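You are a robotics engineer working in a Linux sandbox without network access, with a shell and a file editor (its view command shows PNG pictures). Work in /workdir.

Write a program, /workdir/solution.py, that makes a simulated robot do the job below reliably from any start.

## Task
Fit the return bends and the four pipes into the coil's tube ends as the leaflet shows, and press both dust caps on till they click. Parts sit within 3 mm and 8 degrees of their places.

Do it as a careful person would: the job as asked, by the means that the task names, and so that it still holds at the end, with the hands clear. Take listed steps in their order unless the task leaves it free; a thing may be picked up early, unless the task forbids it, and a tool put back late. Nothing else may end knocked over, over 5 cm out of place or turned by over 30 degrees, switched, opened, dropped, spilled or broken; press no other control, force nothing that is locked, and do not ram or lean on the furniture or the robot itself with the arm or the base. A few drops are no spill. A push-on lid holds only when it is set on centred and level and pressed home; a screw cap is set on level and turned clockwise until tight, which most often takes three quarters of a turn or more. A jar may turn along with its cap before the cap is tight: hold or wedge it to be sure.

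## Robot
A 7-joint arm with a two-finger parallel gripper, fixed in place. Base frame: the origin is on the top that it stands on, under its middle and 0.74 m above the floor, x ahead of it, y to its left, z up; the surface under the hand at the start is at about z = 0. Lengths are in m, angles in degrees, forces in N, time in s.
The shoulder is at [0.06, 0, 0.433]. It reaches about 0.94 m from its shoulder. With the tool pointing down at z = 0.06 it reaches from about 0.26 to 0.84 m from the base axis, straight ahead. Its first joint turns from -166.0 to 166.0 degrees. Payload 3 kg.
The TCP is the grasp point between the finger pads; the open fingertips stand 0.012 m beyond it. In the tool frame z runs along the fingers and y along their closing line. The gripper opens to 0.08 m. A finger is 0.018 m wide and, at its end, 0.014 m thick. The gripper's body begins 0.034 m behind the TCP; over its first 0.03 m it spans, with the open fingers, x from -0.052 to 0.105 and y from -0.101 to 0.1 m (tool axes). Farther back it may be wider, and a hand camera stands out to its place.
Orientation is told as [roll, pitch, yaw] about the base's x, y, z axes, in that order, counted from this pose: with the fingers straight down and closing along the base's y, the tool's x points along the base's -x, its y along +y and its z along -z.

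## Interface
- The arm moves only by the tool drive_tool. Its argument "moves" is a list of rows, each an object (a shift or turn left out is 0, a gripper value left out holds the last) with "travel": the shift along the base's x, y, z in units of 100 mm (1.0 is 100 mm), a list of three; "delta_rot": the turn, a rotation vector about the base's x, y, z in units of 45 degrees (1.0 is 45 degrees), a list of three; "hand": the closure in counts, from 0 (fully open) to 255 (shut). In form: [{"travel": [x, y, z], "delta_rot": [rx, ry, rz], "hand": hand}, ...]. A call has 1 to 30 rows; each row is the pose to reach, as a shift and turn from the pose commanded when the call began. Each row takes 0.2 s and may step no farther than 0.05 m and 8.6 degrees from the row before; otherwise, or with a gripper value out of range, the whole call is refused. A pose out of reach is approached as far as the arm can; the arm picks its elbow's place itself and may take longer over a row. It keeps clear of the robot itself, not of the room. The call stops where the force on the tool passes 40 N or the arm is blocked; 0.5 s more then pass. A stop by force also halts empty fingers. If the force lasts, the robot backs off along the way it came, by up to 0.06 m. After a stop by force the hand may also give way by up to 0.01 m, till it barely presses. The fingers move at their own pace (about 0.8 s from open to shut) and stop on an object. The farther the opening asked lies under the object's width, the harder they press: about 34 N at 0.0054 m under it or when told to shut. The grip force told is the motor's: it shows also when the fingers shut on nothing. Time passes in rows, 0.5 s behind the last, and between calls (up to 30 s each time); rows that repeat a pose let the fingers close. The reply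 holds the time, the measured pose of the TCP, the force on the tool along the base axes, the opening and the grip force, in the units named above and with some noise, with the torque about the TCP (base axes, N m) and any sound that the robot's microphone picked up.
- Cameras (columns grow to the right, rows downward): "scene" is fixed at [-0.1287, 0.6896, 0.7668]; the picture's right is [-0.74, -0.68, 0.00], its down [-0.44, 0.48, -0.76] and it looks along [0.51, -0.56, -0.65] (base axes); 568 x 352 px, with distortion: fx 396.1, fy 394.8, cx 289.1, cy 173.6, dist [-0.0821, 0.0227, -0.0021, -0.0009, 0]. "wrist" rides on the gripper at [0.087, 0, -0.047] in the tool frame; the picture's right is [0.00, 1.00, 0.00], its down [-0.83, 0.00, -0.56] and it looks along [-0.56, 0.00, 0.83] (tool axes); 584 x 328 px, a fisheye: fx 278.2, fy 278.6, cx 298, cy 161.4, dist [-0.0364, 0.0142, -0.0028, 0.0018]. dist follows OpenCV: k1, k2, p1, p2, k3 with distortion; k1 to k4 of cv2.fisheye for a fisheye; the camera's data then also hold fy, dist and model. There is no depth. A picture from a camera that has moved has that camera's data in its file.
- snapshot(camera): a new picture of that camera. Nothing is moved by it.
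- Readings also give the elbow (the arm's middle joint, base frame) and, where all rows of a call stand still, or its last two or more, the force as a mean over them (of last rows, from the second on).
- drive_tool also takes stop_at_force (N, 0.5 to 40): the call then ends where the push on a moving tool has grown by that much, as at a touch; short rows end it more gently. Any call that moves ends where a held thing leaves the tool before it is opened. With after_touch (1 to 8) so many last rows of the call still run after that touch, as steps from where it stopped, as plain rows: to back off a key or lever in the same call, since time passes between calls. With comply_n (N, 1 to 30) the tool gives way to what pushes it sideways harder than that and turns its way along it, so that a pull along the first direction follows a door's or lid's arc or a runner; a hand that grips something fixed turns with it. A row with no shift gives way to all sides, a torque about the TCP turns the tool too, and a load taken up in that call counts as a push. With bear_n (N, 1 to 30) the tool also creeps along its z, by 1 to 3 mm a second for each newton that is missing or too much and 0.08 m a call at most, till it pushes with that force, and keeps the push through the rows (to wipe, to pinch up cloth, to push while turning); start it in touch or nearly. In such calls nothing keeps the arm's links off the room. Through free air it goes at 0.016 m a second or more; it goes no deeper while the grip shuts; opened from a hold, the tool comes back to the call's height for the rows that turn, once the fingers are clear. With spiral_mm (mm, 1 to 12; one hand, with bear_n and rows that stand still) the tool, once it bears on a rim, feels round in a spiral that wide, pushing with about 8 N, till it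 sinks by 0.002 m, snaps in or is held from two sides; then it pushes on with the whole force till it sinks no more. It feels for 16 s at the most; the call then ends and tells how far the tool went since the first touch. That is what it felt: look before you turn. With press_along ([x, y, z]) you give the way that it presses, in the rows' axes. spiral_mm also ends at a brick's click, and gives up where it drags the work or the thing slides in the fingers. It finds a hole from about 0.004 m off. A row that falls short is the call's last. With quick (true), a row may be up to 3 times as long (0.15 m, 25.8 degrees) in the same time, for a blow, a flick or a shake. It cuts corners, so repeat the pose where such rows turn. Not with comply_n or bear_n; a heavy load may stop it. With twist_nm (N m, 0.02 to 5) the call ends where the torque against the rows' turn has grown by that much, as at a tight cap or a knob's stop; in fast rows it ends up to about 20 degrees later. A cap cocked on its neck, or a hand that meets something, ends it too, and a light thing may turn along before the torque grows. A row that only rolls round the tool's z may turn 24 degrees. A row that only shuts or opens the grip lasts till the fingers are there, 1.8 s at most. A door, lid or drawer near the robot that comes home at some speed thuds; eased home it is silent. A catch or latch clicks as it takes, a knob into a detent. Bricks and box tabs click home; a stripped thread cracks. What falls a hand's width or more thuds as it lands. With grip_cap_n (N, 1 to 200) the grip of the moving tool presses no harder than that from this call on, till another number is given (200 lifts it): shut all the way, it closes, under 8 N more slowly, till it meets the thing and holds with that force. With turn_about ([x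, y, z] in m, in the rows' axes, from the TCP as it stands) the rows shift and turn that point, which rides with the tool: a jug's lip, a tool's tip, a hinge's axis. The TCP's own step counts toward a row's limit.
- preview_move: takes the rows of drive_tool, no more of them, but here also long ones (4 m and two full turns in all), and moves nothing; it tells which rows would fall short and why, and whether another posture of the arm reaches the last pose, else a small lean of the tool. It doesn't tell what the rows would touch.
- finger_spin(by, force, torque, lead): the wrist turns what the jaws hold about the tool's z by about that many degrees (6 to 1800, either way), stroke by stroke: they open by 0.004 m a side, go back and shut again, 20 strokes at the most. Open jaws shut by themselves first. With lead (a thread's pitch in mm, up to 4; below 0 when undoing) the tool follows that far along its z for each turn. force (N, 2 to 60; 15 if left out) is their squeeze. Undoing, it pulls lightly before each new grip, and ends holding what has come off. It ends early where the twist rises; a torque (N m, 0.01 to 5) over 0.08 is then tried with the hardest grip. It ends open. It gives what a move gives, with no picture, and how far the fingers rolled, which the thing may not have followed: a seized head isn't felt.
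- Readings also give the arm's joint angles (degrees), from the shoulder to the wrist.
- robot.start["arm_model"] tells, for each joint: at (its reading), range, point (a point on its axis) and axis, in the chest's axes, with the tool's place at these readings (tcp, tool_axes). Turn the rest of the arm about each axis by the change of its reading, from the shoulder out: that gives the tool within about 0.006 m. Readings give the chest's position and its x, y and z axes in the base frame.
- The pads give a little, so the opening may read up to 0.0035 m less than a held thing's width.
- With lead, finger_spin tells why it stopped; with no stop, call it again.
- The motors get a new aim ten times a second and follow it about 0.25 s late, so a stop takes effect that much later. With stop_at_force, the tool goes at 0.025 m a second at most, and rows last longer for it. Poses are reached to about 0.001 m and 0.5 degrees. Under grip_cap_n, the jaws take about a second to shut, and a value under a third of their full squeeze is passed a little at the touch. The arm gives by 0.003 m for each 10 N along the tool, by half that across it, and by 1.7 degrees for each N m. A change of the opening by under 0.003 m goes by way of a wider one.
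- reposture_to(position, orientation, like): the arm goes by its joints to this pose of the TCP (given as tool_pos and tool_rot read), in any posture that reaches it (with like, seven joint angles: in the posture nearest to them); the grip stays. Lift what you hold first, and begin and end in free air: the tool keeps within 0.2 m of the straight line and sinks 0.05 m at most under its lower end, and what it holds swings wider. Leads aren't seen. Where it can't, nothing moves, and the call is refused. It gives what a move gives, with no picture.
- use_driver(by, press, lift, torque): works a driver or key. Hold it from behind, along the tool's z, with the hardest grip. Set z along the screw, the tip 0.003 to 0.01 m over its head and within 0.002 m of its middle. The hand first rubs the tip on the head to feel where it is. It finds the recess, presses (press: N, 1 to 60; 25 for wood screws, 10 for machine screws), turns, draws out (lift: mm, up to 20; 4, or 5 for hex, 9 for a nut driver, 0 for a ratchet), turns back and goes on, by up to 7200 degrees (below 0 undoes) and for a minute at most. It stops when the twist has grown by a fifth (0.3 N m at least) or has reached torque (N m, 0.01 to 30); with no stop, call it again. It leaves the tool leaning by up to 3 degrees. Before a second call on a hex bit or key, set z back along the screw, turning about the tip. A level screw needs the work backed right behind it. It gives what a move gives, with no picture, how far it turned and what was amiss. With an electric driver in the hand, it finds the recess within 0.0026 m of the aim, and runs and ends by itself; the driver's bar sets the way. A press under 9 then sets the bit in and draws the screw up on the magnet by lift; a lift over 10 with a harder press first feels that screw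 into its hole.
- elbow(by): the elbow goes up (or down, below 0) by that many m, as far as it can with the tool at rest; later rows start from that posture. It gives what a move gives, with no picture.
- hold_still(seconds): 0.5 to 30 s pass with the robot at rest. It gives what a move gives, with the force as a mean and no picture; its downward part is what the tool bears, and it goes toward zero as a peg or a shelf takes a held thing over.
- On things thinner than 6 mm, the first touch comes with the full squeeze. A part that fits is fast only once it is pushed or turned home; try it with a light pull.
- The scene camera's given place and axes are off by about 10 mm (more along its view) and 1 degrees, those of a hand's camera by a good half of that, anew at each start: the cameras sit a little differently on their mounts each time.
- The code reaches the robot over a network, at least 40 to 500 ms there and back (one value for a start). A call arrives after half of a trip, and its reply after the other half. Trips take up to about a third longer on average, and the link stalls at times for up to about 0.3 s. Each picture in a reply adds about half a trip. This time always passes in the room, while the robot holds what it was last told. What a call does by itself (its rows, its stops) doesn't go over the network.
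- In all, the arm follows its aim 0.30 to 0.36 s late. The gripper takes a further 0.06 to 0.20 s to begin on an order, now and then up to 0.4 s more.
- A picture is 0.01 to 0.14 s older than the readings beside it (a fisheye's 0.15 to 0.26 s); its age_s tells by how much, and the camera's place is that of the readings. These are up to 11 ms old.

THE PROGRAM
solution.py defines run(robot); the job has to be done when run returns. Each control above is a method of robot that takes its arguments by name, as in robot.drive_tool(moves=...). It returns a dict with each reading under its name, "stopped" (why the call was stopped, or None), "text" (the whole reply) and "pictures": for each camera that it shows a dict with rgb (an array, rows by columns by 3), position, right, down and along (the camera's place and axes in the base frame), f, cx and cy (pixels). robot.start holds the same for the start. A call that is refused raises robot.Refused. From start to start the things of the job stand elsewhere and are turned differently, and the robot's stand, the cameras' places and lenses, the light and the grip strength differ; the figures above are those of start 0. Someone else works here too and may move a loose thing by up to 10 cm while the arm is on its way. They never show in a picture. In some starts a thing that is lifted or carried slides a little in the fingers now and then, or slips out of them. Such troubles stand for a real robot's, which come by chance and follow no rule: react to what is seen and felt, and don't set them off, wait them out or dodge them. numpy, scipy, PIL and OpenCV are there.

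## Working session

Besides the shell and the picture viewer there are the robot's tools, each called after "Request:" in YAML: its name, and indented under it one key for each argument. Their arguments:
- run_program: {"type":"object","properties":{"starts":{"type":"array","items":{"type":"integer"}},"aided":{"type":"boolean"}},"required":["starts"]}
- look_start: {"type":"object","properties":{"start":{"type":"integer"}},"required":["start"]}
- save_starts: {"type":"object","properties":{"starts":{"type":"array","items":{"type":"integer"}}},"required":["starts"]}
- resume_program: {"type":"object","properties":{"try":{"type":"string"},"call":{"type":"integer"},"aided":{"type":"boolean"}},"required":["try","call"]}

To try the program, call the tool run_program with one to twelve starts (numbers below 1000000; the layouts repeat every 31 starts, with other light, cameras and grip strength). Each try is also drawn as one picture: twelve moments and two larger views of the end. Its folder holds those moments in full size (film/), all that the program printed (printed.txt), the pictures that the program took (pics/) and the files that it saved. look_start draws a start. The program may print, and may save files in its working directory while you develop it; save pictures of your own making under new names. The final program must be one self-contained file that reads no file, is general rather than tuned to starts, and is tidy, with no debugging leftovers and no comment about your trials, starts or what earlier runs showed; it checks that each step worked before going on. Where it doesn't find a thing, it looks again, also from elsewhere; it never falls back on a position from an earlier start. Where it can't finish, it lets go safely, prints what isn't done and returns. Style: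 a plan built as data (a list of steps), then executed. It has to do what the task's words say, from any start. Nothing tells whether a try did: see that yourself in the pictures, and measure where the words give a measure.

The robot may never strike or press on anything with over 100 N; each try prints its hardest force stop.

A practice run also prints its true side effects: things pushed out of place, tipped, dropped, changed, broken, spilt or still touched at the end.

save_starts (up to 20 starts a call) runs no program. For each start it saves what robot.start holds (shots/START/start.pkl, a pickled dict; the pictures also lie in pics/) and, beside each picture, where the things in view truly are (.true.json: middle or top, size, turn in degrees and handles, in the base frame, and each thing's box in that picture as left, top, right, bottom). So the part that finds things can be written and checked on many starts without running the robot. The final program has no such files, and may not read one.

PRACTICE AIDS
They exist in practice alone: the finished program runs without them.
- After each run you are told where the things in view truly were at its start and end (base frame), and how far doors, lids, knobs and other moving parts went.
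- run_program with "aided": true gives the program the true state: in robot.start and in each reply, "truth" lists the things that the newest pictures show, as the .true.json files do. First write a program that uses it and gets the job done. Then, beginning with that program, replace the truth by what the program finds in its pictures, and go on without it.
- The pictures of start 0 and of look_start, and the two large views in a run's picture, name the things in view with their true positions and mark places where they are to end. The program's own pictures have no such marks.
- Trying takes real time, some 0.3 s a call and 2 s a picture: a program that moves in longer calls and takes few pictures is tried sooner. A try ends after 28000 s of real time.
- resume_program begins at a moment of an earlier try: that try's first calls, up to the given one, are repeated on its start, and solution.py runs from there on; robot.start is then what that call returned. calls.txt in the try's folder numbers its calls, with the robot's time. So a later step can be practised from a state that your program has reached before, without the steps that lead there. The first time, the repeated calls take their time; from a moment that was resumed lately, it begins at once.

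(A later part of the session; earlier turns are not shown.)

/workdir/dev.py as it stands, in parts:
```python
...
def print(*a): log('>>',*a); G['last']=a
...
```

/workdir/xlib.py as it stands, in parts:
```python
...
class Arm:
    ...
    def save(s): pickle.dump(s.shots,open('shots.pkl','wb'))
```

View /workdir/runs/053_start189/film.png

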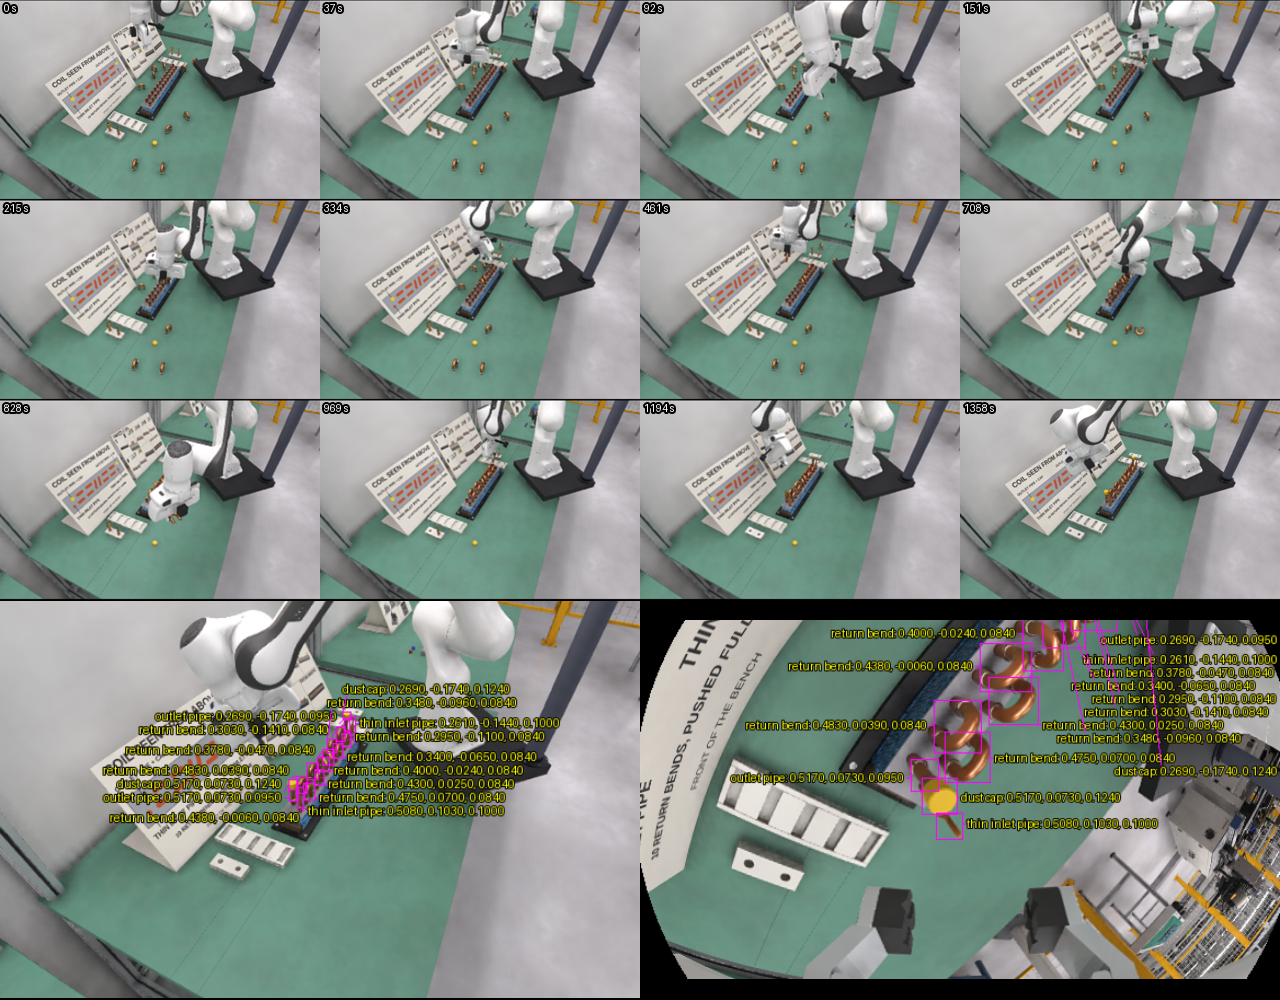

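```bash
cd /workdir && cat runs/053_start189/printed.txt | cut -c1-200; python3 - <<'E'
import glob
from PIL import Image, ImageDraw
ims=[]
for s in range(179,191):
    f=sorted(glob.glob(f'runs/053_start{s}/film/*.png'))[-1]
    im=Image.open(f).convert('RGB'); print(s,im.size)
    ImageDraw.Draw(im).text((4,4),str(s),fill=(255,0,0))
    ims.append(im)
w,h=ims[0].size
M=Image.new('RGB',(3*w,4*h))
for i,im in enumerate(ims): M.paste(im,((i%3)*w,(i//3)*h))
M.save('pics/end053.png')
E
for s in 179 180 181 182 183 184 185 186 187 188 189 190; do cmp solution.py runs/053_start$s/solution.py; echo -n "$s slips $(grep -c slipped runs/053_start$s/printed.txt) missed $(grep -c 'get hold' runs/053_start$s/printed.txt) stuck $(grep -c 'go down' runs/053_start$s/printed.txt)"; echo; done
grep -n "#" solution.py | cut -c1-170; grep -n "^import\|^from\|print(" solution.py; sed -n 1,25p solution.py; tail -75 solution.py; python3 -m pyflakes solution.py 2>&1 | head
```

```text
the return bend does not go down all the way
the return bend slipped out of the fingers
the return bend slipped out of the fingers
the return bend slipped out of the fingers
All the parts are in their places, and both caps have clicked.
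179 (640, 400)
180 (640, 400)
181 (640, 400)
182 (640, 400)
183 (640, 400)
184 (640, 400)
185 (640, 400)
186 (640, 400)
187 (640, 400)
188 (640, 400)
189 (640, 400)
190 (640, 400)
179 slips 2 missed 2 stuck 0
180 slips 1 missed 0 stuck 1
181 slips 0 missed 0 stuck 0
182 slips 0 missed 0 stuck 0
183 slips 0 missed 0 stuck 0
184 slips 1 missed 0 stuck 2
185 slips 1 missed 0 stuck 2
186 slips 1 missed 0 stuck 1
187 slips 0 missed 0 stuck 1
188 slips 1 missed 1 stuck 1
189 slips 3 missed 0 stuck 1
190 slips 0 missed 1 stuck 0
12:# ---------------------------------------------------------------- poses
94:# ---------------------------------------------------------------- the coil and its parts
95:# The bench frame lies on the bench under the coil's middle: x towards the cards, y to the left.
102:PAD_Z = 0.003  # the middle of the finger pads, along the tool's z
141:    tool: np.ndarray  # the tool's pose in the part's frame
144:    contact: tuple = (0, 0, PAD_Z)  # where the pads bear, in the tool frame
145:    spare: float = 1.0  # by how much the fingers may open beyond the width
146:    aligns: bool = False  # the closing fingers turn the part into line
147:    inserts: bool = True  # it holds the part truly enough for fitting
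148:    force: float = 200  # the most that the fingers may press; from sloping sides a hard grip squeezes the part out
177:    pieces: np.ndarray  # its shape as convex pieces, the foot at the origin
178:    balls: np.ndarray  # its shape as balls: x, y, z, radius
179:    symmetry: int  # a turn about its z by this many degrees changes nothing
180:    rests: list  # its stable poses on a level top, from upright to the most awkward
260:    pose: np.ndarray  # in the bench frame
283:    pose: np.ndarray  # in the base frame
284:    place: Place = None  # where it has been fitted
303:# ---------------------------------------------------------------- the arm's geometry
310:# A link's angle is SIGN * the joint's reading + ZERO.
314:# Balls that fill the forearm, the wrist and the hand: (link, x, y, z, radius).
324:# The robot's foot, trunk and camera pole: (one end, other end, radius).
327:# The limbs that later links may run into: (link, one end, other end, radius, the first of those later links).
412:    gaps = [gap + 0.012 * (BALLS[:, 3] > 0.1) for gap in gaps]  # the hand's balls bulge out of it
430:# The hand in the tool frame. FINGER is the left one, shut.
470:# ---------------------------------------------------------------- room to move
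472:MAP_CORNER, MAP_SIZE = np.array([-0.55, -0.8]), (1000, 1600)  # maps of the bench have 1 mm cells
473:MARGINS = np.array([0, 1, 2, 3, 5, 8, 13, 20])  # mm
474:RAISED = [(-5, 0, 120, 0, 65), (-35, 0, 148, 0, 55)]  # joints 2 to 6 with the hand high above the bench
476:LEAD = 0.028  # the last, slow stretch of the hand's way to a part or a place
477:CARRY_Z, CARRY_HOP = 0.19, 0.08  # parts are carried low and in short hops, so that one that slips is not flung far
505:    card_foot: np.ndarray = field(default_factory=lambda: np.full(MAP_SIZE[1], 0.15))  # x for each map column
506:    bare: np.ndarray = field(default_factory=lambda: np.zeros((0, 3)))  # points well inside the bench top
696:# ---------------------------------------------------------------- seeing
698:WARM = 0.075  # copper, brass and yellow are warmer than this; all else on the bench is not
699:UNSEEN = 0.5  # the match of a part that is hidden: it speaks neither for nor against it
700:CELL = 0.004  # the step of lattices that are searched
743:    greens: list = field(default_factory=list)  # the bench top's colour in each picture
932:    feet = ndimage.grey_closing(x[cards.argmax(0)], 110 // cell)  # what is narrower than this is no card
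1099:# ---------------------------------------------------------------- moving
1227:# ---------------------------------------------------------------- finding the things
1229:WORK_AREA = np.array([(-0.42, -0.66), (0.3, 0.66)])  # in the bench frame
1238:        self.held = None  # the part in the fingers, posed in the tool frame
1239:        self.capped = []  # the places where a cap has clicked
1429:# ---------------------------------------------------------------- choosing grasps
1431:SPARES = np.array([0.018, 0.012, 0.007, 0.004])  # by how much the fingers open beyond a part's width
1432:RESTING_AREA = ((-0.22, -0.52, -1), (0.2, 0.52, 1))  # in the bench frame
1433:HEMMED_IN, DOUBTFUL = 7.0, 13.0  # the costs from which a pick counts as hard, and as likely to fail
1443:    spot: np.ndarray  # the pose there of the part that it holds, if any
1446:    plumb: bool = False  # the last stretch has to be vertical
1673:# ---------------------------------------------------------------- doing the job
1675:SQUEEZE = 0.007  # how far under a part's width the fingers are told to shut
1676:LEAD_IN = 0.018  # the last stretch of a part's way down
1687:        self.failures = []  # tool poses that have not worked
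1765:            # A bend held by its width may swivel when its feet are dragged, so a fresh grasp is tried first.
1896:            # A part that is out of reach may be a false sighting that stands in for the real one.
2:from contextlib import suppress
3:from dataclasses import dataclass, field, replace
4:from itertools import product
6:import cv2
7:import numpy as np
8:from scipy import ndimage
9:from scipy.sparse.csgraph import dijkstra
10:from scipy.spatial.transform import Rotation
1979:                print(latest)
1999:        print(f"Not done ({reason}):", "; ".join(step[0] for step in left))
2001:        print("All the parts are in their places, and both caps have clicked.")
"""Pipes a coil: ten return bends, four pipes and two dust caps, in the leaflet's order."""
from contextlib import suppress
from dataclasses import dataclass, field, replace
from itertools import product

import cv2
import numpy as np
from scipy import ndimage
from scipy.sparse.csgraph import dijkstra
from scipy.spatial.transform import Rotation

# ---------------------------------------------------------------- poses

X, Y, Z = np.eye(3)
DOWN = np.diag([-1.0, 1.0, -1.0])


def dot(a, b):
    return np.einsum("...i,...i", a, b)


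def length(v):
    return np.sqrt(dot(v, v))


        part = self.put(transfer.goal)
        part.place = place
        if place.kind is CAP:
            self.capped.append(place)
        self.confirm(part, [self.look()])

    def fit(self, last):
        """Fills a place, and first any earlier one that has been found wanting."""
        for place in PLACES[:PLACES.index(last) + 1]:
            if not self.occupant(place):
                self.fill(place)

    def inspect(self, places):
        """Looks at the filled places from several sides."""
        self.fit(places[-1])
        views = []
        for side in (-1, 1):
            parts = [self.occupant(place) for place in places if side * place.pose[1, 3] > 0]
            views += self.tour(np.concatenate([part.spine for part in parts]), 0.2, 3)
        for place in places:
            self.confirm(self.occupant(place), views)

    def free_hand(self):
        if self.held:
            kind = self.held.kind
            rest = self.planner(kind, self.parts).detour(self.hold(), self.arm.tool[:3, 3], self.next_goal(kind)).goal
            if rest is None:
                self.let_go()
                raise Setback(f"the {kind.name} could not be taken to a resting place", self.arm.tool[:3, 3])
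            self.put_aside(rest)

    def recover(self, setback):
        """Frees the hand and has a look round after a setback."""
        self.free_hand()
        if setback.around is not None:
            self.arm.grip(0.06)
            self.search(setback.around, setback.radius)
            for part in list(self.parts):
                if part.place and length((part.middle - setback.around)[:2]) < 0.04:
                    self.confirm(part, self.views[-3:])

    def persist(self, action, *arguments):
        """Tries a step again after each setback, for a while."""
        setback = None
        for _ in range(20):
            try:
                if setback:
                    self.recover(setback)
                return action(self, *arguments)
            except Setback as latest:
                print(latest)
                setback = latest
        raise setback


PLAN = ([("find the coil", Fitter.find_coil), ("measure the coil", Fitter.measure_coil),
         ("find the parts", Fitter.survey)]
        + [(f"fit the {place.name}", Fitter.fit, place) for place in TUBE_PLACES]
        + [("check the bends and the pipes", Fitter.inspect, TUBE_PLACES)]
        + [(f"press on the {place.name}", Fitter.fit, place) for place in CAP_PLACES]
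        + [("check the piped coil", Fitter.inspect, PLACES)])


def run(robot):
    fitter, left = Fitter(robot), list(PLAN)
    try:
        while left:
            fitter.persist(*left[0][1:])
            left.pop(0)
    except (Setback, robot.Refused) as reason:
        print(f"Not done ({reason}):", "; ".join(step[0] for step in left))
    else:
        print("All the parts are in their places, and both caps have clicked.")
    with suppress(Setback, robot.Refused):
        fitter.let_go()
python3.13: No module named pyflakes
```

View /workdir/pics/end053.png

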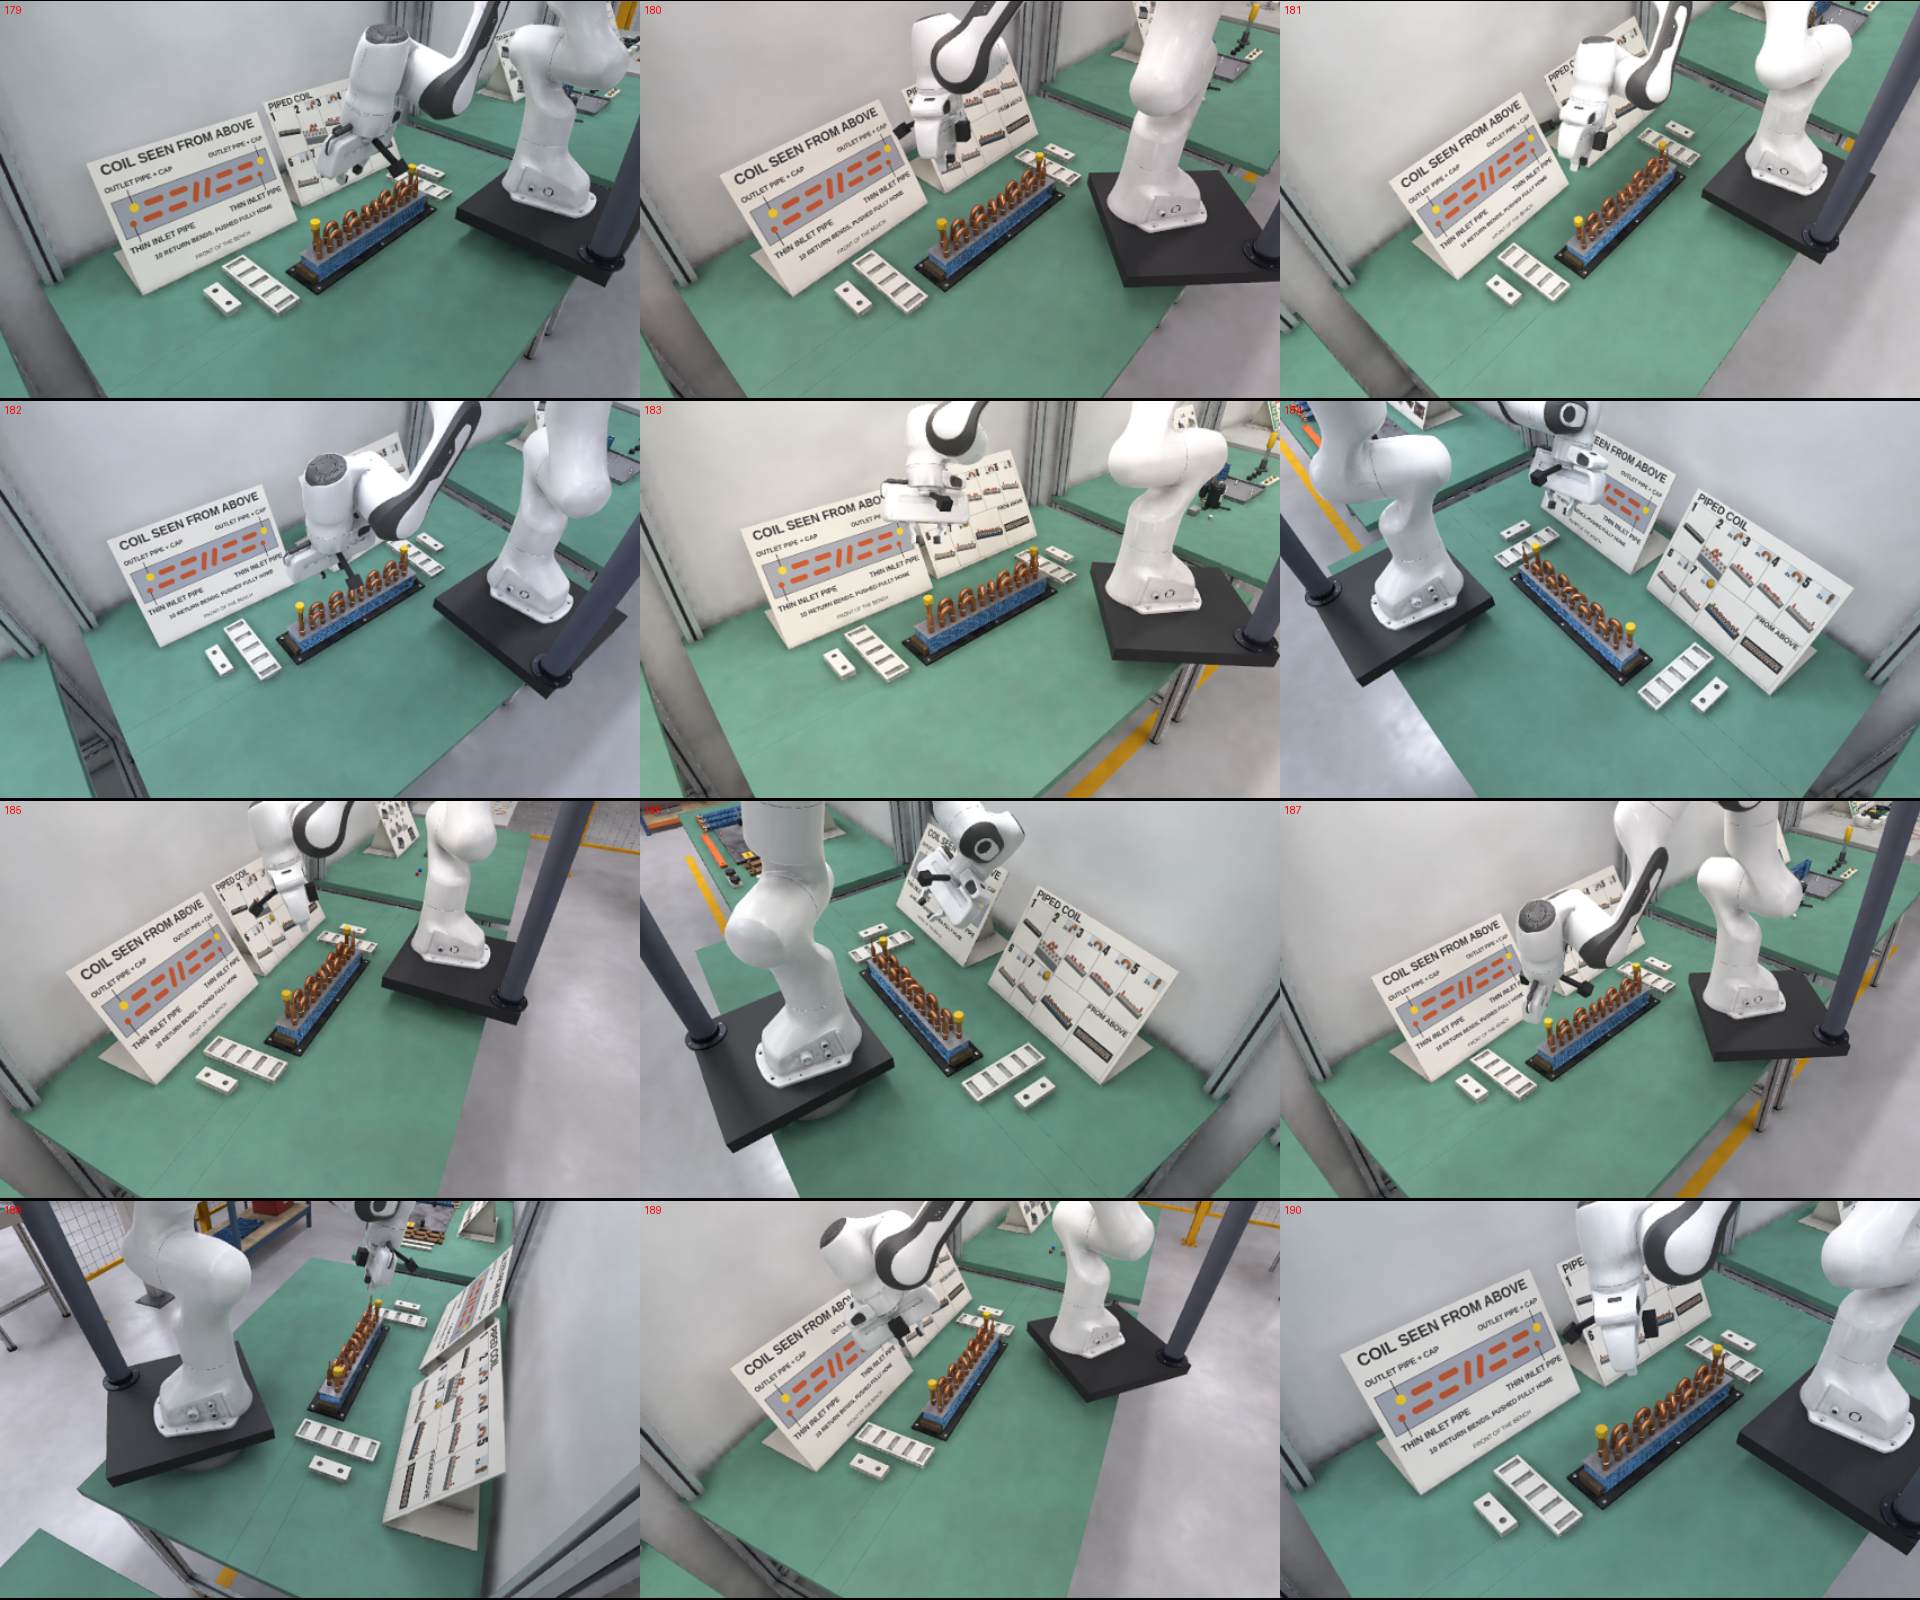

